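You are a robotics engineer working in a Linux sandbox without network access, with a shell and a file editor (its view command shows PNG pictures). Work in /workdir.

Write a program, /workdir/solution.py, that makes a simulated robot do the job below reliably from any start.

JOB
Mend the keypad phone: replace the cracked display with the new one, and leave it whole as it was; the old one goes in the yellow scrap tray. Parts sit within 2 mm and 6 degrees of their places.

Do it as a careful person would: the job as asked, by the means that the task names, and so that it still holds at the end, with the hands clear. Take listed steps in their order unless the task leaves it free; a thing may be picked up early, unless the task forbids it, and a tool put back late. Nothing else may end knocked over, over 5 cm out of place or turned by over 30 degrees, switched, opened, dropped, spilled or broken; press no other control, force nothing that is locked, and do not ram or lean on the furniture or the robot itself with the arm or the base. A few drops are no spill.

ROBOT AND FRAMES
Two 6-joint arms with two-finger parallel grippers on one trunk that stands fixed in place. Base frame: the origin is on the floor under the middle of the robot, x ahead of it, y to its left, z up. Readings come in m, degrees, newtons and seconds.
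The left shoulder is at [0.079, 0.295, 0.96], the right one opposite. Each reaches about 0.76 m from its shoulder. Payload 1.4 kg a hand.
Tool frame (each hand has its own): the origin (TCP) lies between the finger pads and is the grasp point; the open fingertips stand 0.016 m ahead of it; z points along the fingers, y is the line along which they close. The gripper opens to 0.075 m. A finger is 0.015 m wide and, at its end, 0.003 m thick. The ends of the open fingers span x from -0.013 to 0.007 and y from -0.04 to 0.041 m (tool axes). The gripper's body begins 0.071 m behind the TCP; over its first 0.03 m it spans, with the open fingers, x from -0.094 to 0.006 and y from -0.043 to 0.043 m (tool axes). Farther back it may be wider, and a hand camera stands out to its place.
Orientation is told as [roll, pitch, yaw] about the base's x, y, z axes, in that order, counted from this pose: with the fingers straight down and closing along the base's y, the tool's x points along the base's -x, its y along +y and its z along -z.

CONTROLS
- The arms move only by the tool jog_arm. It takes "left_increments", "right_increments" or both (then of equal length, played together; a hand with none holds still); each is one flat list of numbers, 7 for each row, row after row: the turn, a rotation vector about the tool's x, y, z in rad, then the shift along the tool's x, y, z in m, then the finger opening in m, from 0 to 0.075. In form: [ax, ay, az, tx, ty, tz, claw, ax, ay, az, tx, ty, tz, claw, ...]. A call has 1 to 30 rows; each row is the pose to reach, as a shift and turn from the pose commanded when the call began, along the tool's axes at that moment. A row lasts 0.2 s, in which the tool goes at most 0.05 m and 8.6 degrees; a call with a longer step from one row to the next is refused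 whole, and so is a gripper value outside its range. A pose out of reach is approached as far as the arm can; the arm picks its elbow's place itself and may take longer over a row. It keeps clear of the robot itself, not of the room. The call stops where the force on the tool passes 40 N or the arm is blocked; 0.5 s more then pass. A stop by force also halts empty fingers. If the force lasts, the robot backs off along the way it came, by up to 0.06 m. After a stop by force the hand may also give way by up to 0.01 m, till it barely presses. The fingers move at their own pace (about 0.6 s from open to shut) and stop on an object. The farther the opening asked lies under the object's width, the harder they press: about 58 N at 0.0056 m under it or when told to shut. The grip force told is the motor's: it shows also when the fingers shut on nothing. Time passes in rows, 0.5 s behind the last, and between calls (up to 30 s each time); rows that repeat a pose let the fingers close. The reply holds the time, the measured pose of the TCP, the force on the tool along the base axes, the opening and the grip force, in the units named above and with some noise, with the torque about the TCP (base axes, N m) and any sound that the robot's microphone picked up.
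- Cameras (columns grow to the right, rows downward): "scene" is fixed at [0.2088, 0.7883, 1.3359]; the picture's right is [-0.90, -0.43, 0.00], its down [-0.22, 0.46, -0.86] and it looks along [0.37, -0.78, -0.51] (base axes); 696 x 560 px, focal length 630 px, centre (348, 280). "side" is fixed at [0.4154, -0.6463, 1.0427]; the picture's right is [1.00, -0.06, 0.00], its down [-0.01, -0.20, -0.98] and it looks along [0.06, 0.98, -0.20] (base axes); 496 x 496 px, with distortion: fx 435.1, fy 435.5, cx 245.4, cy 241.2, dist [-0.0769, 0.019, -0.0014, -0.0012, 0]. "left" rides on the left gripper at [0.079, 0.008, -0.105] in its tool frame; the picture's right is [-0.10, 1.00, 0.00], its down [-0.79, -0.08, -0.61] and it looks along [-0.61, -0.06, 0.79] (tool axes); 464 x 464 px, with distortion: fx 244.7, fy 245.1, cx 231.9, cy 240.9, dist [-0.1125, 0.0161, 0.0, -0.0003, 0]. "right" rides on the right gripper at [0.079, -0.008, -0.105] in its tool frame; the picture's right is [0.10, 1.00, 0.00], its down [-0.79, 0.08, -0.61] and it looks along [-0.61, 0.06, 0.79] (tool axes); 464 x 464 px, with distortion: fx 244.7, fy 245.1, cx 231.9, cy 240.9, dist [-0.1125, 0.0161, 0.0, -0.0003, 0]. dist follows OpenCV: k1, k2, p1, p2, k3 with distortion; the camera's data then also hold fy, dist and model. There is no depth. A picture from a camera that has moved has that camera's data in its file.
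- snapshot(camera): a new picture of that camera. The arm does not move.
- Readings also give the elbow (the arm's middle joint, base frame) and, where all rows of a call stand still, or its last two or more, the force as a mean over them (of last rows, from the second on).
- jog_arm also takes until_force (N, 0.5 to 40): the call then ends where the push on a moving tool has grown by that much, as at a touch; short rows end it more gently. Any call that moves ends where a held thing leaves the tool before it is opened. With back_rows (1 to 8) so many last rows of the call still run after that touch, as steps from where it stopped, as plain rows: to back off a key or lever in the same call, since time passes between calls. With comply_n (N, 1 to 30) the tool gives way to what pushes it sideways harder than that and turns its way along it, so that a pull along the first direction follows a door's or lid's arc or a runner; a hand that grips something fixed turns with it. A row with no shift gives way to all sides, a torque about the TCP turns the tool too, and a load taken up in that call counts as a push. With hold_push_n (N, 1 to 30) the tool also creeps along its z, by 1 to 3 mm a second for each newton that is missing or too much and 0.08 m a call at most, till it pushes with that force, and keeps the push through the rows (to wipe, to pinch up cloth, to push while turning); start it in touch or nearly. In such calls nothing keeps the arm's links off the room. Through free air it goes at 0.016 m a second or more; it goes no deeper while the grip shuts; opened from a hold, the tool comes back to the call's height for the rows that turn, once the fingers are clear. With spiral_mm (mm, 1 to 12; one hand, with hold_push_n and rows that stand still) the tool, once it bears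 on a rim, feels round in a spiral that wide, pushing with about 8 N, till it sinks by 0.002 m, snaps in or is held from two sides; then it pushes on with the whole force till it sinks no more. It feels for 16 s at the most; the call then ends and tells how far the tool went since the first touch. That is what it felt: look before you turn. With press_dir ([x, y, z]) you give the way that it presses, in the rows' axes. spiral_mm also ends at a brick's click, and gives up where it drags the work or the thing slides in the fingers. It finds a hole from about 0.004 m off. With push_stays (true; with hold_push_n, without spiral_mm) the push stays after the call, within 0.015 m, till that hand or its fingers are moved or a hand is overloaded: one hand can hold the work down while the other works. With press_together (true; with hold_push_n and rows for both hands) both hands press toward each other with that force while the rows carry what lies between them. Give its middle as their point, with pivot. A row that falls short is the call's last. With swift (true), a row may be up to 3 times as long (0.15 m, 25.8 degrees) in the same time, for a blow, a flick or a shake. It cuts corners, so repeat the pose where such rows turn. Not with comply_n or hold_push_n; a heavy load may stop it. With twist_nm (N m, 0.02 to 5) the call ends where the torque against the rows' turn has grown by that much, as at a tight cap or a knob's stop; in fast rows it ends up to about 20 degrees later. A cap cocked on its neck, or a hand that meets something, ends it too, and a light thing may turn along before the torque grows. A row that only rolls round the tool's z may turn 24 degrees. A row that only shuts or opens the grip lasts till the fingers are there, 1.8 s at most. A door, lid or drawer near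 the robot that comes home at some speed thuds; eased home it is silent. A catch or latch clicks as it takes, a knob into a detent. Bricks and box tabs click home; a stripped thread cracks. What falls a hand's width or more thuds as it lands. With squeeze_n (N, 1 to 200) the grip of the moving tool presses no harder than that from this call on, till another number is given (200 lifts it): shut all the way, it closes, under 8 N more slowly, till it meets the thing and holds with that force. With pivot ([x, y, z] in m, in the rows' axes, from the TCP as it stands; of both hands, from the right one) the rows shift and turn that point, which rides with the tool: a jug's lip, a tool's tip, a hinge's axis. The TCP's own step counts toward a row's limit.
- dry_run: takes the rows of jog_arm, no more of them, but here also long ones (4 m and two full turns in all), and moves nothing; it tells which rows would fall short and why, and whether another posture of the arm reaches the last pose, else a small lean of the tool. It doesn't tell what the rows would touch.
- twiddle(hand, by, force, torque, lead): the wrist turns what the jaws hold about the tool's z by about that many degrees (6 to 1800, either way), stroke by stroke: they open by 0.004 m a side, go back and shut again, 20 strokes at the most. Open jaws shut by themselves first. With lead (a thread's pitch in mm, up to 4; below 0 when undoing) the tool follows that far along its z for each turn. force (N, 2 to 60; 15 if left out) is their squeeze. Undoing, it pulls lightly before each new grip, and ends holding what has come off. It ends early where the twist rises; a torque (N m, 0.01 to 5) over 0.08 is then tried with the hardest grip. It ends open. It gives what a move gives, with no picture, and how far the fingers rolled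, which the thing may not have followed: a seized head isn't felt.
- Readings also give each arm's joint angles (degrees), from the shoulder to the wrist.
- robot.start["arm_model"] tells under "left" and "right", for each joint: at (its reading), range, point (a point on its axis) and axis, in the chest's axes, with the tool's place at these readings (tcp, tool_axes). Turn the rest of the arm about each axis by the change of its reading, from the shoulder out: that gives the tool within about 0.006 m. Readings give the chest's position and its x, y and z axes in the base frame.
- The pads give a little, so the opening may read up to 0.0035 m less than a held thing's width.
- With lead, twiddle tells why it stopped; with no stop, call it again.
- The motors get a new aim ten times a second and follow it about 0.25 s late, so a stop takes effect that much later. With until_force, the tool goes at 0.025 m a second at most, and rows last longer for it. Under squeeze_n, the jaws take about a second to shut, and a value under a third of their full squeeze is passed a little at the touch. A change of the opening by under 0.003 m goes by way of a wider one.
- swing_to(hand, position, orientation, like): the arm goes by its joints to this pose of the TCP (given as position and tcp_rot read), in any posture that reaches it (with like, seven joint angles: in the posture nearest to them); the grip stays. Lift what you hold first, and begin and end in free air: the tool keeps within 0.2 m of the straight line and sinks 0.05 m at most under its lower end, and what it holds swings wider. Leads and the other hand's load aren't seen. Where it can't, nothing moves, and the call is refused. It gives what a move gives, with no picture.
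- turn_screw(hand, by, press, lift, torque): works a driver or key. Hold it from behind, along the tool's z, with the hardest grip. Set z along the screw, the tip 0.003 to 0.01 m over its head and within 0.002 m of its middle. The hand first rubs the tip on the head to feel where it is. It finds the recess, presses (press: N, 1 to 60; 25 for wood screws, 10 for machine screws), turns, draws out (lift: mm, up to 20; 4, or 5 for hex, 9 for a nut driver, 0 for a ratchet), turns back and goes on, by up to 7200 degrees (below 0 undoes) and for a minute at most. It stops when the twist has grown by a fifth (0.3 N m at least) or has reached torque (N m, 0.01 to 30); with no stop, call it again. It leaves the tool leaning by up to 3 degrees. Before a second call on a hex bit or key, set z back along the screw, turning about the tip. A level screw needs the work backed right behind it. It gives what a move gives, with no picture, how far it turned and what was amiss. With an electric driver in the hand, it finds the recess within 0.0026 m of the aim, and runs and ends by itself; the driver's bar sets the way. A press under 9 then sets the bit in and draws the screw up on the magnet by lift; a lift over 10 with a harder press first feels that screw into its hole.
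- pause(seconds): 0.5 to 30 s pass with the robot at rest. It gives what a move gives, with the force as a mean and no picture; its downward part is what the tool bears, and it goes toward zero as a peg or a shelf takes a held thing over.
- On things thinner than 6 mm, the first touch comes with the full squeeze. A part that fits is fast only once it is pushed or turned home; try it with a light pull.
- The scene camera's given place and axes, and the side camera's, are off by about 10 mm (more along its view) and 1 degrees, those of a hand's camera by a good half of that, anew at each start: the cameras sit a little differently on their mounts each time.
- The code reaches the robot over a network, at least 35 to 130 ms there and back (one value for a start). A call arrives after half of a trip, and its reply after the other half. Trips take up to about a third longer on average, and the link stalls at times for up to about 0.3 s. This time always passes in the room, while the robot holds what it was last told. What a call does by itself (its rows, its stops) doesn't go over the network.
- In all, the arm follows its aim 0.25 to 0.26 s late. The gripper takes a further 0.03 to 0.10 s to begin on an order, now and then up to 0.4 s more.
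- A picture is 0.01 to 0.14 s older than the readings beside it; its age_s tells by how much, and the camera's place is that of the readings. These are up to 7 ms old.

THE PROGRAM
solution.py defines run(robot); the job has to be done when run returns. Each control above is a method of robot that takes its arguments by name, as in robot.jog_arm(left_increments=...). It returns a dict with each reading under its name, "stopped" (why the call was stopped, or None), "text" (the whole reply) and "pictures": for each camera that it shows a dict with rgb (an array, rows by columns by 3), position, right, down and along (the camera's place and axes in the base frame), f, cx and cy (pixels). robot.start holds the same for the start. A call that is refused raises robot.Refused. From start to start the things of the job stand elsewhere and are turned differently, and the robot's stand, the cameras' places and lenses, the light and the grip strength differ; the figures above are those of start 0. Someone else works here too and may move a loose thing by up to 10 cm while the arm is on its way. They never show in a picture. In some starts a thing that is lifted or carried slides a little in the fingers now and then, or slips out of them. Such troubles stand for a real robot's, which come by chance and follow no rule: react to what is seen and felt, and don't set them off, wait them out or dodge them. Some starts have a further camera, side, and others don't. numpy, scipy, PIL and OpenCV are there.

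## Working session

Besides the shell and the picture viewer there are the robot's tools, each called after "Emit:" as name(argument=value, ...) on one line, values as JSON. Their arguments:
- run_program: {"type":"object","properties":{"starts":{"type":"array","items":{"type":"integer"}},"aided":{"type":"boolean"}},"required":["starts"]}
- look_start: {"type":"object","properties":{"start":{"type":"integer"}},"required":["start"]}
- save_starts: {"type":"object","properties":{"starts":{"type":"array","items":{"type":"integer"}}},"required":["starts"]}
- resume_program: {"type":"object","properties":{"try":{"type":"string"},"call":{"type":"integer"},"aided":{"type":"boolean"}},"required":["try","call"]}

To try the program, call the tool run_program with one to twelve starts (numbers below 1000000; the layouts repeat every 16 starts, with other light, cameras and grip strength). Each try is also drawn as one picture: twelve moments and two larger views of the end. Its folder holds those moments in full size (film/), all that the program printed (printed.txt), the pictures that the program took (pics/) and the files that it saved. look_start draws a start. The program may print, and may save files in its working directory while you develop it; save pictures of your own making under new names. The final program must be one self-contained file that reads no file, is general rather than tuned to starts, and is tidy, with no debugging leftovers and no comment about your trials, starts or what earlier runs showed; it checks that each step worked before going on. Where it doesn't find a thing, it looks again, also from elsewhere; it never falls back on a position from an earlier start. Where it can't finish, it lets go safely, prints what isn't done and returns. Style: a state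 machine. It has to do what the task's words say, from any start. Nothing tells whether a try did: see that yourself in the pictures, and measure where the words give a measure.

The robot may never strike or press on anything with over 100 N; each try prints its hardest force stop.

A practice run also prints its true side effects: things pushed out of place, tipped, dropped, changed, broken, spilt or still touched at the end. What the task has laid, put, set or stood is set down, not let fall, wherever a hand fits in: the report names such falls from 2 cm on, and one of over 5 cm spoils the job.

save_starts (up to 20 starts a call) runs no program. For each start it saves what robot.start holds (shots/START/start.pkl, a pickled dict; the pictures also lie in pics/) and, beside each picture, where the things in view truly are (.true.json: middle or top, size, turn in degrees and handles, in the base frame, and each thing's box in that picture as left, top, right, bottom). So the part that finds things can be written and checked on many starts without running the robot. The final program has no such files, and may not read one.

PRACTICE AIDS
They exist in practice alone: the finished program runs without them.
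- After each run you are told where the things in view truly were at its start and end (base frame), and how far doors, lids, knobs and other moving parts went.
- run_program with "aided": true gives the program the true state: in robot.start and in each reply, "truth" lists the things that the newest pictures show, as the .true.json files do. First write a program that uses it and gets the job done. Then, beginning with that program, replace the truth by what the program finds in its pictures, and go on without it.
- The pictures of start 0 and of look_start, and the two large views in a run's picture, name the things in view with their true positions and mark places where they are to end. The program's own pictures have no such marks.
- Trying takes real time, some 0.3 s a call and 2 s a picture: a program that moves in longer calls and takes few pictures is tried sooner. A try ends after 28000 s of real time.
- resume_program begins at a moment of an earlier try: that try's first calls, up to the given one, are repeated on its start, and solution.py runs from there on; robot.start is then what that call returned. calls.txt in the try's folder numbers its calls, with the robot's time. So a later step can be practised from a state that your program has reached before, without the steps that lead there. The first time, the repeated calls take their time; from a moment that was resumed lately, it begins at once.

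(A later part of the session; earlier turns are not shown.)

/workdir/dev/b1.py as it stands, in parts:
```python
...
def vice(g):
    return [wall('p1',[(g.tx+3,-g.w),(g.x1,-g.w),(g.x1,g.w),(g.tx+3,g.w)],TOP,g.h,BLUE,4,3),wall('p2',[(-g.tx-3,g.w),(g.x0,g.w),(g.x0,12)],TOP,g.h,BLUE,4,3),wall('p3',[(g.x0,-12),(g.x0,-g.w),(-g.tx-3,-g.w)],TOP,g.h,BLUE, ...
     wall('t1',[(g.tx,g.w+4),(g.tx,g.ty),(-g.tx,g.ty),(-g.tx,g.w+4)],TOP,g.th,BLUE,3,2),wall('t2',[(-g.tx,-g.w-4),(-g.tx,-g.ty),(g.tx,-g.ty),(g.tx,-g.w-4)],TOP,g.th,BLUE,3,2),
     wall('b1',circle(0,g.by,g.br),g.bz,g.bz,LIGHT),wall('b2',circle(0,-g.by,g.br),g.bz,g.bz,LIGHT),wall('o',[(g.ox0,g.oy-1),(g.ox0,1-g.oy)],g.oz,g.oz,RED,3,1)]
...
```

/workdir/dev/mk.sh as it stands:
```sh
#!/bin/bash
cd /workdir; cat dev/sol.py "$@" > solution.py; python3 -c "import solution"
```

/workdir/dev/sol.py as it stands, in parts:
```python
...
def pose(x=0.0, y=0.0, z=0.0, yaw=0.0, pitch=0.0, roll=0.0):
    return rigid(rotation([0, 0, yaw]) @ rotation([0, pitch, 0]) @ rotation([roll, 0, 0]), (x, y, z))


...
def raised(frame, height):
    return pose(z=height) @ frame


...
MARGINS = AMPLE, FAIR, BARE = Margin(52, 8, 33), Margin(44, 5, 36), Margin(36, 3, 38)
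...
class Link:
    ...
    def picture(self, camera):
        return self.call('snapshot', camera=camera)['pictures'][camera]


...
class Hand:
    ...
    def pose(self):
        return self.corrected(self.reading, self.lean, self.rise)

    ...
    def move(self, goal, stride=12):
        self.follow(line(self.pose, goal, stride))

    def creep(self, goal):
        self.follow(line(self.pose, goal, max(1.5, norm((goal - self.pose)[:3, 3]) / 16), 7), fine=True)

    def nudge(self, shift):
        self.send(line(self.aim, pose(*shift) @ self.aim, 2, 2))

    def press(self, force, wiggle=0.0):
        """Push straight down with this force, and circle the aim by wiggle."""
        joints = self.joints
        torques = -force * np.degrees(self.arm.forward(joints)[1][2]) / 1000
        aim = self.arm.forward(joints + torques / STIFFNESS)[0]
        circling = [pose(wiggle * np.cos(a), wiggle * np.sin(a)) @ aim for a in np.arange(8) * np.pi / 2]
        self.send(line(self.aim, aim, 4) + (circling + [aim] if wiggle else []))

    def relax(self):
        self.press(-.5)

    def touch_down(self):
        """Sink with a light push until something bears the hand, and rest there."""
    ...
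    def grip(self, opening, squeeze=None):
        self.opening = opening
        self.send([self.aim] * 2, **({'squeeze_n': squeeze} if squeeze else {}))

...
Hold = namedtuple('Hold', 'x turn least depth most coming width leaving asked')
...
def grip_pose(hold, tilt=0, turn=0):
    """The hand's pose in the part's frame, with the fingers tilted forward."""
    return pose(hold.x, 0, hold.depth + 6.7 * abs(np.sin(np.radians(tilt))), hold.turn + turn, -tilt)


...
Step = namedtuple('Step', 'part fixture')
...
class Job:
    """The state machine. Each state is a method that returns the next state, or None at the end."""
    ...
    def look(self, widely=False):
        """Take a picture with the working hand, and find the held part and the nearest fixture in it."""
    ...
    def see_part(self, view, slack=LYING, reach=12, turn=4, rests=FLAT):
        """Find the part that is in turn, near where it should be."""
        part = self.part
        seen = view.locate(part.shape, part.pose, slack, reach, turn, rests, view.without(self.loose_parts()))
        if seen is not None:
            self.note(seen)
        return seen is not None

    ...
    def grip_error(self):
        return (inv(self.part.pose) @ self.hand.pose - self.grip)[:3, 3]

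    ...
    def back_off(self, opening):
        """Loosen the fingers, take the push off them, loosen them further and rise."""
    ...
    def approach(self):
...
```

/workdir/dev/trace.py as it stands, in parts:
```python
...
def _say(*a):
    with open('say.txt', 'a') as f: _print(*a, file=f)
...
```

```bash
cd /workdir; f(){ grep -v "swing\|back_off" | sed -e 's/  */ /g' -e 's/\[ /[/g' -e 's/ lag \[[^]]*\]//' -e 's/ t [0-9.]* / /' -e 's/ rise .*//' | cut -c1-130; }; sed -n '/== lift cracked/,/== search/p' runs/045_start169/say.txt | f | tail -72 | grep -v "travel\|OK .* x1 d .*xxx"; echo; echo '#### 174'; sed -n '/== FOUND/,/== push_home/p' runs/045_start174/say.txt | f | head -60
```

```text
 held [1.1 0.1 2.2 0.4 -11.4 -0.3]
 85 SPARES_MAT reach 35 OK 61/61 x4 d [8.3 6.1 3. -0.1 -0.3 -0.1] 0.2
 85 VICE reach 35 FAIL 50/51 x22 d [2.3 -0.7 -1.2 0.4 0.6 0.2] 1.9
== set_down cracked display
86 l set_down.creep [459.3 23.5 16.9 0.4 -12. -31.6] err [2.2 -0.9 2.8] F [-2.1, 1.2, 1.3] w 33.0 el 63
 87 OLD_DISPLAY reach 15 OK 84/85 x1 d [0.2 -0. -0.2 0. 0.1 -0.1] 0.0
 held [0.9 0.1 2.4 0.3 -11.4 -0.2]
 87 SPARES_MAT reach 8 OK 44/46 x1 d [0.7 1.8 -0.4 -0.4 -0. 0. ] 0.0
88 l set_down.creep [458.3 27.3 1.2 0.4 -11.3 -31.7] err [-1.1 -0.2 -1.1] F [-3.9, 0.7, 1.4] w 33.0 el 64
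89 l touch_down.press [457.6 26.9 0.9 0.5 -11.3 -31.8] F [-2.1, 2.0, 4.6] w 33.0 el 64
90 l relax.press [457.5 26.3 2. 0.4 -11.3 -31.8] F [0.0, -0.5, -0.6] w 33.0 el 64
== inspect cracked display
 95 SPARES_MAT reach 35 OK 54/54 x1 d [-0.2 -1.8 0.6 -0.1 0.1 -0.1] 0.1
 95 OLD_DISPLAY reach 20 OK 118/118 x1 d [0. 1.4 -1. 0.2 -0.7 0. ] 0.1
 hand in part [-1. 1.6 43.9 0.3 -10.2 -0.2] grip [0. 0. 3.1 0. -12. 0. ]
== plan cracked display
96 l withdraw.move [455.5 29.5 60.1 0.7 -10.1 -31.8] err [-1.2 0.9 -2.9] F [0.9, 0.1, -1.4] w 52.8 el 57
 hold 0 [0.0, 2.0] right [0. 0. 1.7 0. 0. 180. ] stop None
== approach cracked display
 101 SPARES_MAT reach 35 OK 60/60 x4 d [-0.8 -6.7 3. -0.8 0.2 1. ] 0.2
 101 OLD_DISPLAY reach 25 OK 118/118 x1 d [1.1 -0.4 -0.1 0. 0.5 -0.2] 0.0
 hand in part [-3.7 4.6 56.7 -0.4 0.5 179.3] grip [0. 0. 1.7 0. 0. 180. ]
== grasp cracked display
102 r grasp.creep [453.3 22.1 11.7 -0.2 0.2 149.2] err [0.2 0.1 -0.6] F [-3.9, -3.2, 1.4] w 41.8 el 57
 103 SPARES_MAT reach 8 OK 44/47 x1 d [0.7 -0.4 0.4 0.2 -0.6 0.1] 0.0
 103 OLD_DISPLAY reach 12 OK 118/118 x1 d [0.9 -0.5 -1.2 -0. 0.9 -0.4] 0.1
 hand in part [-3.3 0.3 12.9 0.4 0.4 -179.8] grip [0. 0. 1.7 0. 0. 180. ]
104 r grasp.creep [454.5 21.5 0.9 -0.3 -0.5 149.1] err [0.4 -0.7 0.3] F [1.3, 1.0, 1.1] w 41.8 el 58
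 105 SPARES_MAT reach 8 OK 40/43 x1 d [-0.6 -0.5 -2.5 -1.5 -1.5 -0.2] 0.0
 105 OLD_DISPLAY reach 12 OK 118/118 x1 d [0.5 0.9 1.9 0.9 1.8 0.3] 0.0
 hand in part [-1.9 0.4 3.7 -0.4 0.5 -179.9] grip [0. 0. 1.7 0. 0. 180. ]
106 r grasp.nudge [454.6 21.6 1.9 -1.9 -2. 149.1] F [-0.3, 0.6, 1.4] w 41.8 el 58
107 r grasp.nudge [454.7 21.7 1.6 -1.9 -2. 149.1] F [2.5, 1.8, 0.3] w 41.8 el 58
108 r grasp.grip [455. 21.1 0.7 -1.9 -2. 149. ] F [-0.3, -0.2, 2.3] w 32.6 el 58
 109 SPARES_MAT reach 8 OK 40/42 x1 d [0.3 0.2 0.7 0.8 -0. 0.1] 0.0
 109 OLD_DISPLAY reach 12 OK 75/75 x1 d [0.2 -0.1 -1.3 -0. 0.1 -0.3] 0.1
 hand in part [-1.4 0.1 1.4 0.2 0.6 -179.9] grip [0. 0. 1.7 0. 0. 180. ]
== lift cracked display
110 r lift.move [452.3 19.7 20. -0.4 -2.2 149.1] err [0.3 2.5 -3.3] F [3.6, 3.8, -1.4] w 32.6 el 57
== reckon cracked display
== carry cracked display
 113 OLD_DISPLAY reach 15 OK 68/75 x1 d [-0. -0. -0. -0. 0.6 0. ] 0.0
 held [-1.4 0.1 1.4 0.2 1.1 -179.9]
 113 TRAY reach 35 OK 101/101 x4 d [6.2 -4.8 -3.7 1.8 1.3 -0.7] 0.2
== set_down cracked display
114 r set_down.creep [565.7 -71.9 28.5 -0.1 21.5 143.5] err [-0.9 -2.3 3.5] F [-4.1, -2.6, 0.3] w 32.6 el 54
 115 OLD_DISPLAY reach 15 OK 71/75 x1 d [-0.1 -0. -0.1 0. -0. 0.1] 0.1
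 held [-1.4 0.1 1.5 0.2 1.1 -180. ]
 115 TRAY reach 8 OK 97/97 x1 d [-0.3 0.2 -0.2 0.2 -0.1 -0. ] 0.0
116 r set_down.creep [564.3 -72.6 19.3 0.1 21.4 143.5] err [-0.6 -0.9 6.2] F [-2.3, -0.6, 3.2] w 32.6 el 56
117 r touch_down.press [563.2 -71.6 18.6 0.2 21. 143.7] F [1.6, 1.4, 3.6] w 32.6 el 56
118 r relax.press [563.8 -72.7 20.1 0.3 21.3 143.7] F [-2.4, -0.1, -0.1] w 32.6 el 56
== inspect cracked display
 123 TRAY reach 35 OK 103/103 x1 d [-2.1 -2.7 1.1 -0.1 -0.3 1.1] 0.0
 123 OLD_DISPLAY reach 20 OK 78/118 x7 d [7.5 0.7 6.6 0.6 -2.6 -0.7] 0.3
 hand in part [-0.2 -0.5 16.7 1.9 -2. 179.9] grip [0. 0. 1.7 0. 0. 180. ]
== plan cracked display
 hold 0 [0.0, 2.0] right [0. 0. 1.7 0. 0. 180. ] stop None
== approach cracked display
 126 TRAY reach 35 OK 100/100 x1 d [0.7 -0.5 0.1 0.1 0.1 -0.1] 0.1
 126 OLD_DISPLAY reach 25 OK 86/113 x10 d [0.1 4.2 0.7 -1.4 -0.8 2.6] 0.4
 hand in part [6.2 -6.1 24.2 -0.6 -1.3 177.8] grip [0. 0. 1.7 0. 0. 180. ]
== grasp cracked display
127 r grasp.creep [565.5 -72.2 42.6 1.1 23.8 146.3] err [-0.6 -0.1 1.4] F [-3.2, -3.1, 0.2] w 41.8 el 58
 128 TRAY reach 8 OK 99/99 x1 d [-1.6 1.5 -1.2 -0.1 0.1 0.2] 0.0
 128 OLD_DISPLAY reach 12 FAIL 83/118 uneven x2 d [-0.7 0.9 -0.8 -2. -0.7 1.2] 0.2
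== search cracked display

#### 174
== FOUND ribbed [-7, -88, 14, 12, -12, -18]
 seat error [-5.1 155.1 -20.8 11.9 -11.4 2.8]
== plan display frame
 hold 0 [0.0, 2.0] left [18. 0. 3.2 0. -4. 0. ] stop None
== approach display frame
126 l approach.travel [503.3 353.6 52.6 12.2 -15.1 -1.5] err [-0.4 0.8 -3.4] F [4.9, -1.1, -1.4] w 52.4 el 88
 127 RIBBED_MAT reach 35 OK 92/113 x22 d [5.1 1.5 1.8 1. -1.1 0.3] 1.6
 127 FRAME reach 25 OK 145/182 x10 d [-6.2 1.4 0.4 -1.1 0.7 0.9] 0.4
 hand in part [25.3 2.8 34.7 -0.1 -3.6 -1.5] grip [18. 0. 3.2 0. -4. 0. ]
== grasp display frame
128 l grasp.creep [499. 353.9 31.8 10.7 -14.8 0. ] err [-0.5 -0.5 0.2] F [-0.8, 0.2, 0.8] w 52.4 el 92
 129 RIBBED_MAT reach 8 OK 86/108 x10 d [-0.4 -1.5 -1. -0.3 0.2 -0.5] 0.5
 129 FRAME reach 12 OK 149/182 x3 d [0.6 0.2 -0.5 -2.5 0.4 0.3] 0.1
 hand in part [17.4 0.3 16.2 2.9 -4.1 -0.3] grip [18. 0. 3.2 0. -4. 0. ]
130 l grasp.creep [503.1 354.6 22.7 8.2 -15. 0.2] err [1.4 -0.8 1.6] F [-1.9, 0.1, 1.4] w 52.4 el 91
 131 RIBBED_MAT reach 8 OK 84/105 x10 d [0.3 0.5 0.3 -0.2 -0.1 0. ] 0.5
 131 FRAME reach 12 OK 141/182 x4 d [0. -0.1 -0. -1. 0.2 0. ] 0.1
 hand in part [19.3 -1.2 5.7 1.3 -4.4 -0.1] grip [18. 0. 3.2 0. -4. 0. ]
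132 l grasp.nudge [503. 355.1 21. 8.3 -14.9 0.3] F [-1.5, 0.1, 0.9] w 52.4 el 91
133 l grasp.nudge [502.4 354.9 18.3 8.3 -14.6 0.3] F [-3.7, -1.0, 0.6] w 52.4 el 91
134 l relax.press [502.3 354.8 18.6 8.3 -14.6 0.3] F [-1.6, -0.6, 0.1] w 52.4 el 91
135 l grasp.grip [503. 354.7 19.3 8.3 -14.7 0.2] F [1.2, -0.3, -0.4] w 39.1 el 91
 136 RIBBED_MAT reach 8 OK 81/105 x10 d [-0.1 -0.1 0.1 0.2 -0. 0.3] 0.5
 136 FRAME reach 12 FAIL 109/162 x4 d [-0.6 -1.4 -0.1 0. 0. -1.3] 0.1
 136 FRAME reach 12 OK 122/158 x4 d [-1.5 -4.8 1.5 -7.5 0.5 -5.4] 0.2
 hand in part [19.2 4.9 2.3 8.5 -5.3 4.4] grip [18. 0. 3.2 0. -4. 0. ]
== lift display frame
137 l lift.move [500.6 354.2 39.9 8.1 -14. 0.2] err [-2. -0.5 -3.4] F [-0.6, -0.1, -1.5] w 39.1 el 89
== reckon display frame
== carry display frame
138 l travel.move [499.2 353.8 45.2 8.1 -13.7 0.1] err [-1.5 -0.4 -2.8] F [0.5, -0.5, -2.6] w 39.1 el 89
139 l carry.travel [503. 203.1 63.4 8.4 -5.3 2.3] err [-2.5 0.7 0.4] F [-5.0, 0.9, 0.1] w 39.1 el 61
 140 FRAME reach 15 OK 118/161 x10 d [0.4 0.6 -0.6 1.1 -0.9 0.7] 0.4
 held [18.9 4.1 2.6 7.4 -4.3 3.7]
 140 VICE reach 35 OK 117/117 x1 d [1. 0.4 0.3 -0.9 1.4 -0.1] 0.0
== seat display frame
141 l seat.creep [507.2 203.6 44.4 7.7 -4.2 1.7] err [-0.6 0.4 0.9] F [-4.8, 1.5, 0.2] w 39.1 el 56
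 142 FRAME reach 15 OK 127/161 x9 d [-0.4 -0. 0.5 0.4 0.7 0.1] 0.3
 held [19.3 4.1 2.3 7. -5. 3.7]
 142 VICE reach 8 OK 111/111 x1 d [0.4 1.9 0.3 -0.1 -0. 0.2] 0.0
 seat error [-1.5 -1.7 7. 0.7 0.9 -0.1]
143 l seat.move [504.6 203.7 55.3 8. -3.5 1.6] err [-2.5 0.3 -3.7] F [0.0, -2.0, -0.7] w 39.1 el 54
144 l seat.creep [508.7 204.3 43. 7. -5. 1.6] err [-0.6 -1.5 -0.3] F [-2.6, -0.3, 0.9] w 39.1 el 58
 145 FRAME reach 15 OK 132/158 x10 d [0. -0.4 -0.1 -0.8 -0.1 -0.7] 0.5
 held [19.1 4.8 2.4 7.9 -5. 4.4]
 145 VICE reach 8 OK 113/113 x1 d [0.4 0.4 -0.2 0.1 -0.2 -0. ] 0.1
 seat error [-0.2 -0.9 5.8 -1. 0.2 -0.9]
== push_home display frame
```

```bash
cd /workdir; grep "!!" runs/045_start174/say.txt | cut -c1-220; grep -n "1[12][0-9] l" runs/045_start174/say.txt | cut -c1-150 | head -14; cat dev/pv.py | head -30; python3 dev/pv.py 045_start174 125 129 136 142
```

```text
   !! 17 jog_arm ['heard: pop'] None
   !! 40 jog_arm ['heard: pop'] None
   !! 66 jog_arm ['heard: pop'] None
   !! 99 jog_arm ['heard: snap'] None
   !! 119 jog_arm [] stopped in row 10 (left hand): the held thing left the tool; the commanded pose is now the measured one
239:110 l grasp.creep t 170.2 [480.9 449.8  15.   -0.4  -3.9  18. ] err [-0.   0.5 -0.2] lag [2.2 1.3 5.7] F [0.1, 1.6, 0.3] w 52.9 el 69
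243:112 l grasp.nudge t 171.4 [480.9 449.8  15.1  -0.3  -3.9  18. ]  lag [2.2 1.3 6.4] F [-1.4, -0.3, 1.1] w 52.9 el 69
244:113 l grasp.nudge t 172.4 [481.2 449.6  14.5  -0.3  -4.   18. ]  lag [2.5 1.1 6.6] F [-1.2, 0.8, 1.2] w 52.9 el 69
245:114 l relax.press t 173.6 [480.9 449.6  14.5  -0.4  -3.9  18. ]  lag [-0.9 -0.3 -1.4] F [1.4, 0.5, -0.6] w 52.9 el 69
246:115 l grasp.grip t 175.1 [480.3 449.3  14.6  -0.3  -3.8  18. ]  lag [-1.5 -0.5 -1.3] F [-0.9, -0.5, 1.3] w 39.3 el 70
251:117 l lift.move t 177.7 [477.5 449.2  35.8  -0.3  -3.2  18.1] err [-2.5  0.4 -2.3] lag [-4.4 -1.1 -8.2] F [-4.8, -1.7, -0.8] w 39.3 el 68
254:118 l travel.move t 178.7 [474.9 448.1  46.6  -0.3  -2.7  18. ] err [-2.8 -0.2 -1.4] lag [-4.4 -1.7 -7.3] F [-3.8, -1.4, -0.6] w 39.3 el 67
257:120 l carry.travel t 182.0 [494.9 277.9  62.2  -0.2  -2.9   4.4] err [-14.3  75.8  -0.8] lag [-0.5 -0.4  0.1] F [-0.4, 0.5, -0.1] w 26.9 el 69
260:121 l still_holds.grip t 183.0 [494.9 278.2  62.2  -0.2  -2.9   4.4]  lag [-0.5 -0.1  0.1] F [-0.7, -0.4, 0.0] w 26.9 el 69
262:122 l search.travel t 184.0 [476.  277.5  88.1   0.    0.6  -0.2] err [-1.6  0.6 -1.9] lag [-2.9  2.6 -7.6] F [2.2, -0.2, -2.6] w 26.9 el 67
263:123 l search.grip t 185.6 [476.  277.   89.5   0.    0.6  -0.3]  lag [-2.9  2.1 -6.2] F [0.3, 1.1, -0.8] w 74.4 el 67
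272:126 l approach.travel t 203.0 [503.3 353.6  52.6  12.2 -15.1  -1.5] err [-0.4  0.8 -3.4] lag [-1.3 -2.3 -6.7] F [4.9, -1.1, -1.4] w 52.4 el 88
277:128 l grasp.creep t 208.4 [499.  353.9  31.8  10.7 -14.8   0. ] err [-0.5 -0.5  0.2] lag [ 2.1 -0.4  5.8] F [-0.8, 0.2, 0.8] w 52.4 el 92
"""raw pictures: pv.py RUN call ..."""
from fv import *
ims=[]
for n in sys.argv[2:]:
    im=np.ascontiguousarray(pic(sys.argv[1],int(n))[0]['rgb'][...,::-1]);im=cv2.resize(im,(464,464*im.shape[0]//im.shape[1]));cv2.putText(im,n,(4,18),0,.6,(0,0,255),2);ims.append(im)
tile(ims,3)Traceback (most recent call last):
  File "/workdir/dev/pv.py", line 5, in <module>
    im=np.ascontiguousarray(pic(sys.argv[1],int(n))[0]['rgb'][...,::-1]);im=cv2.resize(im,(464,464*im.shape[0]//im.shape[1]));cv2.putText(im,n,(4,18),0,.6,(0,0,255),2);ims.append(im)
                            ~~~^^^^^^^^^^^^^^^^^^^^
  File "/workdir/dev/fv.py", line 12, in pic
    f=sorted((g for g in glob.glob(f'runs/{run}/pics/*.png') if '/000_' not in g),key=lambda g:int(g.split('/')[-1].split('_')[0]))[calls.index(n)]
                                                                                                                                    ~~~~~~~~~~~^^^
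ValueError: 125 is not in list
```

```bash
cd /workdir; sed -n 264,271p runs/045_start174/say.txt | cut -c1-140; python3 dev/pv.py 045_start174 116 124 127 131 136 142
```

```text
      124 VICE reach 35 OK 121/121 x1 d [-4.5 -5.3 -2.3 -0.8  0.6 -0.2] 0.0
      124 FRAME reach 120 OK 135/152 x63 d [ 14.4  75.8  14.2  11.8 -11.6  -4.5] 15.8
== FOUND  ribbed [-7, -88, 14, 12, -12, -18]
      seat error [ -5.1 155.1 -20.8  11.9 -11.4   2.8]
== plan display frame
      hold 0 [0.0, 2.0] left [18.   0.   3.2  0.  -4.   0. ] stop None
== approach display frame
125 swing [476.2 276.9 847.6] [ 0.7  0.8 -0.3] -> [476.7 277.  847. ] [0.8, 0.5, -0.2] 201.4
```

View /tmp/a.png

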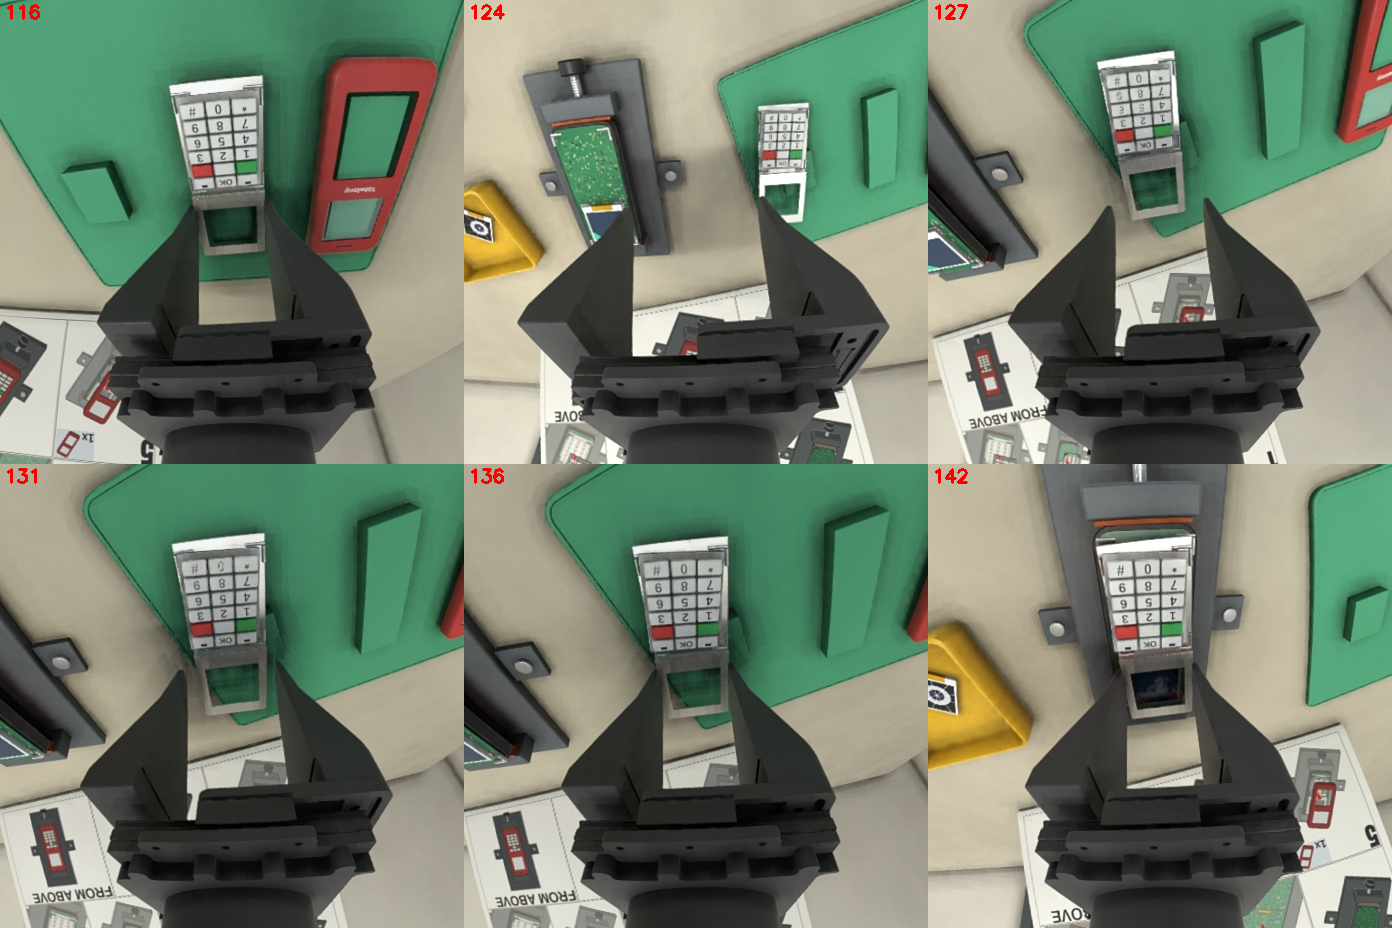

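```bash
cd /workdir; ls runs | head -40 | tr '\n' ' '; echo; for r in runs/00[1-9]_* runs/01[0-2]_*; do echo "$r: $(grep -c -i keypad $r/solution.py) $(grep -i -c 'pop\|snap' $r/printed.txt)"; done | head -30; ls dev; cat runs/045_start174/calls.txt | sed -n 117,123p | cut -c1-200
```

```text
002_start1 003_start1 004_start1 005_start1 005_start2 006_start1 006_start2 007_start1 008_start1 009_start3 010_start1 011_start1 012_start1 013_start1 014_start1 015_start1 016_start1 017_start1 018_start3 019_start3 020_start3 021_start3 022_start1 022_start3 023_start0 023_start13 023_start2 023_start4 023_start5 023_start9 024_start9 025_start9 026_start0 026_start13 026_start2 026_start4 026_start5 026_start9 027_start10 027_start4 
runs/002_start1: 0 3
runs/003_start1: 0 0
runs/004_start1: 0 0
runs/005_start1: 0 0
runs/005_start2: 0 0
runs/006_start1: 0 0
runs/006_start2: 0 0
runs/007_start1: 0 0
runs/008_start1: 0 0
runs/009_start3: 0 0
runs/010_start1: 0 0
runs/011_start1: 0 0
runs/012_start1: 0 0
b1.py
base0.py
base1.py
cw.py
cz.py
drop.py
dropstat.py
e1.py
e2.py
e3.py
e4.py
e5.py
e6.py
e7.py
e8.py
ed.py
edge0.py
f1.py
f2.py
fv.py
g1.py
gd.py
gs.py
h1.py
hs.py
id1.py
id2.py
id3.py
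id4.py
id5.py
id6.py
id7.py
k1.py
k2.py
kin.py
kin_inc.py
lay.py
m1.py
m2.py
m3.py
m4.py
m5.py
m6.py
mk.sh
mont.py
mv.py
mv2.py
ov.py
part.sh
plot.py
pop.py
pops.py
pv.py
q1.py
q2.py
q3.py
q4.py
q5.py
r1.py
r2.py
rs.py
s1.py
sag.py
say.sh
seg.py
sol.py
sol_v1.py
sol_v2.py
sol_v3.py
sol_v4.py
sol_v5.py
sol_v6.py
sol_v7.py
sum.sh
sv.py
sv2.py
sv3.py
t1.py
t2.py
t3.py
t4.py
trace.py
v1.py
vis0.py
x1.py
x2.py
117 177.7 s jog_arm
118 178.7 s jog_arm
119 181.2 s jog_arm
120 182.0 s swing_to
121 183.0 s jog_arm
122 184.0 s jog_arm
123 185.6 s jog_arm
```

```bash
cd /workdir; cat runs/002_start1/printed.txt | cut -c1-220 | head -50; grep -l -i "pop\|snap" runs/*/printed.txt | head; grep -l -i "keypad\|keys" dev/e*.py dev/x*.py
```

```text
/workdir/runs/002_start1 ['.link', 'solution.py', 'printed.txt', 'pics'] ['Refused', 'start']
[{'name': 'rubber keypad', 'centre': [0.468, 0.2, 0.78], 'size': [0.036, 0.046, 0.007], 'yaw': -90.0, 'tilt': 0, 'foot_top_z': [0.776, 0.783]}, {'name': 'new display', 'centre': [0.38, 0.077, 0.756], 'size': [0.034, 0.03
above t 2.0 [0.493, 0.2007, 0.9031] [-0.2, -0.5, -0.1] F [-6.3, 1.8, -0.9] w 0.075 0.1 None []
time_s: 2.0
left_position: [0.493, 0.2007, 0.9031]
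left_tcp_rot: [-0.2, -0.5, -0.1]
left_wrist_force: [-6.3, 1.8, -0.9]
left_ft_torque: [0.01, 0.0, -0.02]
left_width: 0.075
left_gripper_force: 0.1
left_joint angles: [11.7, 54.4, 0.0, 42.4, 82.6, 89.9, 11.6]
left_elbow: [0.2909, 0.2537, 1.1125]
right_position: [0.2708, -0.0236, 0.9699]
right_tcp_rot: [0.5, 0.1, 0.2]
right_wrist_force: [-0.1, 0.8, 1.1]
right_ft_torque: [0.0, 0.01, -0.02]
right_width: 0.0748
right_gripper_force: 0.1
right_joint angles: [47.1, 22.9, 0.0, 79.3, 77.5, 89.6, 46.9]
right_elbow: [0.1462, -0.2088, 1.2028]
left joints allow a turn about the tool's z of: [130.0, -110.0]
chest position: [-0.0, 0.0001, 0.96]
chest axes: [[1.0, 0.0, 0.0], [0.0, 1.0, 0.0], [0.0, 0.0, 1.0]]
dict_keys(['stopped', 'text', 'time_s', 'left_position', 'left_tcp_rot', 'left_wrist_force', 'left_ft_torque', 'left_width', 'left_gripper_force', 'left_joint angles', 'left_elbow', 'right_position', 'right_tcp_rot', 'ri
above2 t 2.8 [0.4879, 0.1993, 0.8901] [0.1, 0.7, -0.3] F [-1.8, 1.0, -0.4] w 0.075 0.0 None []
Traceback (most recent call last):
  File "solution.py", line 46, in run
    r=A.snap('s1'); print(r['text'],r.keys())
  File "solution.py", line 32, in snap
    return s.note(tag,s.r.snapshot(camera=cam or s.side))
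           ~~~~~~^^^^^^^^^^^^^^^^^^^^^^^^^^^^^^^^^^^^^^^^
  File "solution.py", line 15, in note
    print(tag,'t',r['time_s'],r[sd+'_position'],r[sd+'_tcp_rot'],'F',r[sd+'_wrist_force'],'w',r[sd+'_width'],r[sd+'_gripper_force'],r['stopped'],list(r.get('pictures',{})))
                  ~^^^^^^^^^^
KeyError: 'time_s'
runs/002_start1/printed.txt
runs/021_start3/printed.txt
```

```bash
cd /workdir; cat > dev/kp.py <<'EOF'


# ======== dev: probe the keypad's catch
def _probe(self):
    self.steps[:] = [Step(self.frame, self.vice)]
    part, hand = self.frame, self.hand
    part.hold = Hold(-22, 0, 0, 3.5, 6, 50, 35, 50, 20)
    self.grip = grip_pose(part.hold, 0)
    self.margins = MARGINS
    self.approach()
    for height in (12, 1.5):
        hand.creep(part.pose @ raised(self.grip, height))
        self.see_part(self.look()[0])
    for _ in range(4):
        if self.grip_error()[2] > .7:
            hand.nudge(-.65 * self.grip_error()[2] * part.pose[:3, 2])
    hand.relax()
    _say('== PROBE grip')
    hand.grip(20, 15)
    self.look()
    start = hand.pose
    _say('== PROBE lift')
    hand.move(raised(start, 18), 2)
    self.look(); self.link.picture('scene')
    _say('== PROBE down')
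    hand.creep(raised(start, 2))
    hand.touch_down()
    self.look()
    _say('== PROBE press')
    hand.press(6, 2)
    hand.press(9, 2)
    hand.press(6)
    _say('== PROBE open')
    self.back_off(50)
    self.look()
    self.steps.clear()
    return self.finish
_adv = Job.advance
def _a2(self):
    r = _adv(self)
    which = {0: 5, 1: 3, 2: 1}[int(round((self.vice.pose[0, 3] + 10) / 50)) % 3]
    if len(self.steps) == which:
        _say('== PROBE at', which)
        return lambda: _probe(self)
    return r
Job.advance = _a2
EOF
dev/mk.sh dev/trace.py dev/kp.py
```

```text
(no output)
```

Emit:
run_program(starts=[167,171,168])

```text
start 167: the program crashed; ended at 48 s after 29 calls; force stops 0; side effects: none; picture: runs/046_start167/film.png
truly, at the start (base frame, m): rubber keypad middle [0.418, 0.15, 0.78], turned -90.0 degrees; new display middle [0.377, -0.047, 0.756], turned -90.0 degrees; steel display frame middle [0.44, 0.15, 0.777], turned -90.0 degrees; red front cover middle [0.44, 0.15, 0.777], turned -90.0 degrees; cracked display middle [0.466, 0.15, 0.777], turned -90.0 degrees; yellow scrap tray top [0.521, -0.024, 0.744], turned -80.0 degrees; green spares mat middle [0.377, -0.047, 0.747], turned -90.0 degrees; green ribbed mat middle [0.375, 0.364, 0.749], turned -77.0 degrees; yellow scrap tray middle [0.521, -0.024, 0.754], turned -80.0 degrees
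truly, at the end (base frame, m): rubber keypad middle [0.418, 0.15, 0.78], turned -90.0 degrees; new display middle [0.377, -0.047, 0.756], turned -90.0 degrees; steel display frame middle [0.44, 0.15, 0.777], turned -90.0 degrees; red front cover middle [0.358, 0.441, 0.755], turned -77.0 degrees; cracked display middle [0.466, 0.15, 0.777], turned -90.0 degrees; yellow scrap tray top [0.521, -0.024, 0.744], turned -80.0 degrees; green ribbed mat middle [0.375, 0.364, 0.749], turned -77.0 degrees; green spares mat middle [0.377, -0.047, 0.747], turned -90.0 degrees; yellow scrap tray middle [0.521, -0.024, 0.754], turned -80.0 degrees
Traceback (most recent call last):
  File "solution.py", line 1408, in run
    _J.append(Job(robot)); _J[0].run()
                           ~~~~~~~~~^^
  File "solution.py", line 807, in run
    state = state()
  File "solution.py", line 1456, in <lambda>
    return lambda: _probe(self)
                   ~~~~~~^^^^^^
  File "solution.py", line 1422, in _probe
    self.approach()
    ~~~~~~~~~~~~~^^
  File "solution.py", line 1402, in _a
    p = self.part; _say('      hold', p.holds.index(p.hold), [round(self.drawback(h), 1) for h in p.holds], self.hand.side, _six(self.grip), 'stop', self.stopover and (self.stopover[0].name, _six(self.stopover[1])))
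                                      ~~~~~~~~~~~~~^^^^^^^^
ValueError: tuple.index(x): x not in tuple

start 171: the program crashed; ended at 131 s after 88 calls; force stops 0; side effects: none; picture: runs/046_start171/film.png
truly, at the start (base frame, m): rubber keypad middle [0.468, 0.15, 0.78], turned -90.0 degrees; new display middle [0.404, -0.021, 0.756], turned -83.0 degrees; steel display frame middle [0.49, 0.15, 0.777], turned -90.0 degrees; red front cover middle [0.49, 0.15, 0.777], turned -90.0 degrees; cracked display middle [0.516, 0.15, 0.777], turned -90.0 degrees; yellow scrap tray top [0.551, -0.005, 0.744], turned -77.0 degrees; green spares mat middle [0.404, -0.021, 0.747], turned -83.0 degrees; green ribbed mat middle [0.475, 0.381, 0.749], turned -115.0 degrees; yellow scrap tray middle [0.551, -0.005, 0.754], turned -77.0 degrees; keypad phone leaflet middle [0.767, 0.099, 0.873], turned -79.0 degrees
truly, at the end (base frame, m): rubber keypad middle [0.455, 0.394, 0.759], turned -115.0 degrees; new display middle [0.404, -0.021, 0.756], turned -83.0 degrees; red front cover middle [0.508, 0.454, 0.755], turned -115.0 degrees; cracked display middle [0.543, 0.001, 0.746], turned -122.0 degrees; yellow scrap tray top [0.551, -0.005, 0.744], turned -77.0 degrees; yellow scrap tray middle [0.551, -0.005, 0.754], turned -77.0 degrees; green spares mat middle [0.404, -0.021, 0.747], turned -83.0 degrees; keypad phone leaflet middle [0.767, 0.099, 0.873], turned -79.0 degrees; green ribbed mat middle [0.475, 0.381, 0.749], turned -115.0 degrees
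Traceback (most recent call last):
  File "solution.py", line 1408, in run
    _J.append(Job(robot)); _J[0].run()
                           ~~~~~~~~~^^
  File "solution.py", line 807, in run
    state = state()
  File "solution.py", line 1456, in <lambda>
    return lambda: _probe(self)
                   ~~~~~~^^^^^^
  File "solution.py", line 1422, in _probe
    self.approach()
    ~~~~~~~~~~~~~^^
  File "solution.py", line 1402, in _a
    p = self.part; _say('      hold', p.holds.index(p.hold), [round(self.drawback(h), 1) for h in p.holds], self.hand.side, _six(self.grip), 'stop', self.stopover and (self.stopover[0].name, _six(self.stopover[1])))
                                      ~~~~~~~~~~~~~^^^^^^^^
ValueError: tuple.index(x): x not in tuple

start 168: the program crashed; ended at 211 s after 134 calls; force stops 0; side effects: none; picture: runs/046_start168/film.png
truly, at the start (base frame, m): rubber keypad middle [0.368, 0.2, 0.78], turned -90.0 degrees; new display middle [0.319, 0.059, 0.756], turned -64.0 degrees; steel display frame middle [0.39, 0.2, 0.777], turned -90.0 degrees; red front cover middle [0.39, 0.2, 0.777], turned -90.0 degrees; cracked display middle [0.416, 0.2, 0.777], turned -90.0 degrees; yellow scrap tray top [0.497, -0.021, 0.744], turned -97.0 degrees; green spares mat middle [0.319, 0.059, 0.747], turned -64.0 degrees; yellow scrap tray middle [0.497, -0.021, 0.754], turned -97.0 degrees; green ribbed mat middle [0.453, 0.461, 0.749], turned -104.0 degrees; keypad phone leaflet middle [0.695, 0.285, 0.873], turned -92.0 degrees
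truly, at the end (base frame, m): rubber keypad middle [0.368, 0.2, 0.78], turned -90.0 degrees; new display middle [0.416, 0.2, 0.777], turned -90.0 degrees; steel display frame middle [0.39, 0.2, 0.777], turned -90.0 degrees; red front cover middle [0.471, 0.537, 0.755], turned -104.0 degrees; cracked display middle [0.489, -0.015, 0.746], turned -129.0 degrees; yellow scrap tray top [0.497, -0.021, 0.744], turned -97.0 degrees; green spares mat middle [0.319, 0.059, 0.747], turned -64.0 degrees; yellow scrap tray middle [0.497, -0.021, 0.754], turned -97.0 degrees; green ribbed mat middle [0.453, 0.461, 0.749], turned -104.0 degrees; keypad phone leaflet middle [0.695, 0.285, 0.873], turned -92.0 degrees
Traceback (most recent call last):
  File "solution.py", line 1408, in run
    _J.append(Job(robot)); _J[0].run()
                           ~~~~~~~~~^^
  File "solution.py", line 807, in run
    state = state()
  File "solution.py", line 1456, in <lambda>
    return lambda: _probe(self)
                   ~~~~~~^^^^^^
  File "solution.py", line 1422, in _probe
    self.approach()
    ~~~~~~~~~~~~~^^
  File "solution.py", line 1402, in _a
    p = self.part; _say('      hold', p.holds.index(p.hold), [round(self.drawback(h), 1) for h in p.holds], self.hand.side, _six(self.grip), 'stop', self.stopover and (self.stopover[0].name, _six(self.stopover[1])))
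                                      ~~~~~~~~~~~~~^^^^^^^^
ValueError: tuple.index(x): x not in tuple
```

```bash
cd /workdir; sed -i 's/^    self.grip = grip_pose(part.hold, 0)/    part.holds = (part.hold,)\n    self.grip = grip_pose(part.hold, 0)/' dev/kp.py; dev/mk.sh dev/trace.py dev/kp.py
```

```text
(no output)
```

Emit:
run_program(starts=[167,171,168])

```text
start 167: the program ran to its end; ended at 87 s after 59 calls; force stops 0; side effects: none; picture: runs/047_start167/film.png
truly, at the start (base frame, m): rubber keypad middle [0.418, 0.15, 0.78], turned -90.0 degrees; new display middle [0.377, -0.047, 0.756], turned -90.0 degrees; steel display frame middle [0.44, 0.15, 0.777], turned -90.0 degrees; red front cover middle [0.44, 0.15, 0.777], turned -90.0 degrees; cracked display middle [0.466, 0.15, 0.777], turned -90.0 degrees; yellow scrap tray top [0.521, -0.024, 0.744], turned -80.0 degrees; green spares mat middle [0.377, -0.047, 0.747], turned -90.0 degrees; green ribbed mat middle [0.375, 0.364, 0.749], turned -77.0 degrees; yellow scrap tray middle [0.521, -0.024, 0.754], turned -80.0 degrees
truly, at the end (base frame, m): rubber keypad middle [0.418, 0.15, 0.78], turned -90.0 degrees; new display middle [0.377, -0.047, 0.756], turned -90.0 degrees; steel display frame middle [0.44, 0.15, 0.777], turned -90.0 degrees; red front cover middle [0.358, 0.44, 0.755], turned -77.0 degrees; cracked display middle [0.466, 0.15, 0.777], turned -90.0 degrees; yellow scrap tray top [0.521, -0.024, 0.744], turned -80.0 degrees; green ribbed mat middle [0.375, 0.364, 0.749], turned -77.0 degrees; green spares mat middle [0.377, -0.047, 0.747], turned -90.0 degrees; yellow scrap tray middle [0.521, -0.024, 0.754], turned -80.0 degrees

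start 171: the program ran to its end; ended at 173 s after 116 calls; force stops 0; side effects: none; picture: runs/047_start171/film.png
truly, at the start (base frame, m): rubber keypad middle [0.468, 0.15, 0.78], turned -90.0 degrees; new display middle [0.404, -0.021, 0.756], turned -83.0 degrees; steel display frame middle [0.49, 0.15, 0.777], turned -90.0 degrees; red front cover middle [0.49, 0.15, 0.777], turned -90.0 degrees; cracked display middle [0.516, 0.15, 0.777], turned -90.0 degrees; yellow scrap tray top [0.551, -0.005, 0.744], turned -77.0 degrees; green spares mat middle [0.404, -0.021, 0.747], turned -83.0 degrees; green ribbed mat middle [0.475, 0.381, 0.749], turned -115.0 degrees; yellow scrap tray middle [0.551, -0.005, 0.754], turned -77.0 degrees; keypad phone leaflet middle [0.767, 0.099, 0.873], turned -79.0 degrees
truly, at the end (base frame, m): rubber keypad middle [0.453, 0.395, 0.759], turned -114.0 degrees; new display middle [0.404, -0.021, 0.756], turned -83.0 degrees; steel display frame middle [0.475, 0.385, 0.756], turned -115.0 degrees; red front cover middle [0.51, 0.452, 0.755], turned -115.0 degrees; cracked display middle [0.543, 0.001, 0.746], turned -123.0 degrees; yellow scrap tray top [0.55, -0.005, 0.744], turned -77.0 degrees; green ribbed mat middle [0.475, 0.381, 0.749], turned -115.0 degrees; green spares mat middle [0.404, -0.021, 0.747], turned -83.0 degrees

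start 168: the program ran to its end; ended at 296 s after 198 calls; force stops 0; side effects: none; picture: runs/047_start168/film.png
truly, at the start (base frame, m): rubber keypad middle [0.368, 0.2, 0.78], turned -90.0 degrees; new display middle [0.319, 0.059, 0.756], turned -64.0 degrees; steel display frame middle [0.39, 0.2, 0.777], turned -90.0 degrees; red front cover middle [0.39, 0.2, 0.777], turned -90.0 degrees; cracked display middle [0.416, 0.2, 0.777], turned -90.0 degrees; yellow scrap tray top [0.497, -0.021, 0.744], turned -97.0 degrees; green spares mat middle [0.319, 0.059, 0.747], turned -64.0 degrees; yellow scrap tray middle [0.497, -0.021, 0.754], turned -97.0 degrees; green ribbed mat middle [0.453, 0.461, 0.749], turned -104.0 degrees; keypad phone leaflet middle [0.695, 0.285, 0.873], turned -92.0 degrees
truly, at the end (base frame, m): rubber keypad middle [0.368, 0.201, 0.78], turned -90.0 degrees; new display middle [0.416, 0.2, 0.777], turned -90.0 degrees; steel display frame middle [0.39, 0.2, 0.777], turned -90.0 degrees; red front cover middle [0.471, 0.538, 0.755], turned -104.0 degrees; cracked display middle [0.491, -0.014, 0.746], turned -128.0 degrees; yellow scrap tray top [0.497, -0.02, 0.744], turned -97.0 degrees; green ribbed mat middle [0.453, 0.461, 0.749], turned -104.0 degrees; green spares mat middle [0.319, 0.059, 0.747], turned -64.0 degrees; yellow scrap tray middle [0.497, -0.02, 0.754], turned -97.0 degrees; keypad phone leaflet middle [0.695, 0.285, 0.873], turned -92.0 degrees
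```

```bash
cd /workdir; for r in runs/047*; do echo "### $r"; sed -n '/PROBE at/,$p' $r/say.txt | grep "PROBE\|!!\| l .*\(grip\|move\|press\)\|Setback" | sed -e 's/  */ /g' -e 's/\[ /[/g' -e 's/ lag \[[^]]*\]//' -e 's/ t [0-9.]* / /' | cut -c1-120; done
```

```text
### runs/047_start167
== PROBE at 5
39 l relax.press [416.8 144.5 39.3 0.2 0. -2.2] F [1.4, -1.0, -0.9] w 50.2 el 90
== PROBE grip
40 l grip [417.3 144.3 39.5 0.1 -0.1 -2.1] F [-0.9, 1.0, -0.7] w 35.1 el 90
== PROBE lift
42 l move [415.1 145.2 54.9 0.4 0.3 -2.2] err [-1.9 0.5 -2.5] F [-0.9, 0.2, -1.5] w 35.1 el 89
== PROBE down
46 l touch_down.press [416.7 144.6 37.8 0.3 -0.4 -2.1] F [-3.2, 1.9, 3.6] w 35.1 el 91
47 l touch_down.press [417.5 145. 37.3 0.2 -0.5 -2. ] F [-2.2, 1.3, 3.5] w 35.1 el 91
48 l relax.press [417.5 144.8 38.3 0.1 -0.5 -2. ] F [-0.5, -0.2, -0.4] w 35.1 el 91
== PROBE press
50 l press [417.6 145.3 37.6 0.1 -0.8 -2.2] F [0.1, 0.7, 5.4] w 35.1 el 91
51 l press [417.7 146. 37. 0.1 -0.9 -2.1] F [1.5, -0.2, 7.8] w 35.1 el 91
52 l press [417.7 145.8 37.3 0. -0.8 -2.1] F [-0.5, -0.6, 5.4] w 35.1 el 91
== PROBE open
53 l back_off.grip [417.4 145.1 38.5 0. -0.8 -2.1] F [0.2, 0.1, 0.1] w 50.2 el 91
55 l back_off.grip [417.3 145. 38.6 0. -0.8 -2.1] F [0.2, -0.2, 0.3] w 64.1 el 91
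56 l back_off.move [415.2 146.5 61. 0.2 -0.2 -2. ] err [-2.5 0.6 -2. ] F [-1.0, 0.3, -1.7] w 64.1 el 89
58 l withdraw.move [413.2 147.3 61.3 0.5 0.6 -2. ] err [-2.2 0.6 -1.7] F [-0.5, 0.5, -0.7] w 64.1 el 89
### runs/047_start168
== PROBE at 1
178 l relax.press [368.9 193.7 38.2 -0. -0.1 1. ] F [0.0, 0.5, -0.3] w 50.8 el 111
== PROBE grip
179 l grip [369. 193.5 38.2 -0. -0.2 1. ] F [-0.2, -0.5, 0.1] w 35.3 el 111
== PROBE lift
181 l move [367.6 193.6 54.6 0.1 0. 1. ] err [-1.6 -0.1 -1.1] F [-0.4, 0.5, -1.5] w 35.3 el 110
== PROBE down
185 l touch_down.press [368.8 194.4 37.1 0.3 -0. 0.9] F [-0.6, 0.0, 2.4] w 35.3 el 111
186 l touch_down.press [369. 194.5 37. 0.3 -0.1 0.9] F [0.7, 0.3, 3.6] w 35.3 el 111
187 l relax.press [368.4 193.5 37.9 0.2 -0. 0.8] F [-1.3, -0.2, 0.7] w 35.3 el 111
== PROBE press
189 l press [368.9 193.8 37.5 0.2 -0.3 0.8] F [0.4, -0.6, 3.6] w 35.3 el 111
190 l press [369.1 193.6 35.6 0.1 -0.4 0.8] F [-1.7, 0.2, 6.5] w 35.3 el 112
191 l press [369.5 193.9 36. -0. -0.5 0.8] F [1.6, -1.0, 4.4] w 35.3 el 112
== PROBE open
192 l back_off.grip [369.1 193.2 36.7 -0. -0.4 0.8] F [-0.4, 1.0, 0.7] w 50.0 el 112
194 l back_off.grip [369.1 193.2 36.8 0.1 -0.4 0.8] F [0.3, 0.6, -0.2] w 64.5 el 112
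195 l back_off.move [368.8 194.5 60.9 0.2 -0.1 0.8] err [-0.7 0.6 -2.1] F [-0.1, -0.3, -2.3] w 64.5 el 110
197 l withdraw.move [368.1 194.8 62.3 0.3 0. 0.8] err [-0.9 -0.1 -0.7] F [0.6, 0.0, -2.1] w 64.5 el 110
### runs/047_start171
== PROBE at 3
86 l travel.move [539.1 -5.4 43. 0.6 -22.6 -33.1] err [-3.3 1. -5. ] F [0.5, -1.4, -1.5] w 49.9 el 54
96 l relax.press [455.8 397.4 14.8 -0.4 -0.1 -25.3] F [-1.6, -0.3, -0.4] w 49.9 el 86
== PROBE grip
97 l grip [456. 397.5 15.2 -0.4 -0.1 -25.2] F [-1.3, -0.7, -0.3] w 34.8 el 86
== PROBE lift
99 l move [454.4 397.1 34. 0.4 0.4 -25.2] err [-1.2 -1.1 -2.6] F [-2.5, -0.7, -2.2] w 34.8 el 85
== PROBE down
103 l touch_down.press [454.5 396.8 16.7 0. -0. -25.1] F [-0.2, -0.2, 2.9] w 34.8 el 87
104 l touch_down.press [454.3 396.7 16.2 -0. -0. -25.2] F [-1.1, -0.3, 4.0] w 34.8 el 87
105 l relax.press [454.3 397.3 17.2 0.1 0.1 -25.1] F [-0.8, -1.3, 0.3] w 34.8 el 87
== PROBE press
107 l press [453.8 396.9 14.2 -0.2 -0.4 -25.2] F [-0.1, 0.0, 5.2] w 34.8 el 88
108 l press [454. 396.9 13.3 -0.2 -0.4 -25.1] F [0.8, -0.2, 9.2] w 34.8 el 88
109 l press [454. 397.1 13.7 -0.2 -0.4 -25.1] F [-2.1, -0.9, 5.9] w 34.8 el 88
== PROBE open
110 l back_off.grip [453.7 396.9 15. -0. -0.2 -25.2] F [-1.7, 0.0, -0.1] w 50.3 el 88
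112 l back_off.grip [453.7 397.2 15.2 -0. -0.2 -25.2] F [0.1, 0.3, -0.2] w 64.0 el 88
113 l back_off.move [451.8 396.9 45.5 -0.6 0.1 -25.1] err [-1.9 -1.1 -2.5] F [-2.1, -0.5, -1.9] w 64.0 el 86
115 l withdraw.move [450.3 396.5 60.5 -1.1 0.6 -25.1] err [-1.3 -0.9 -2.5] F [0.3, -0.2, -1.2] w 64.0 el 84
```

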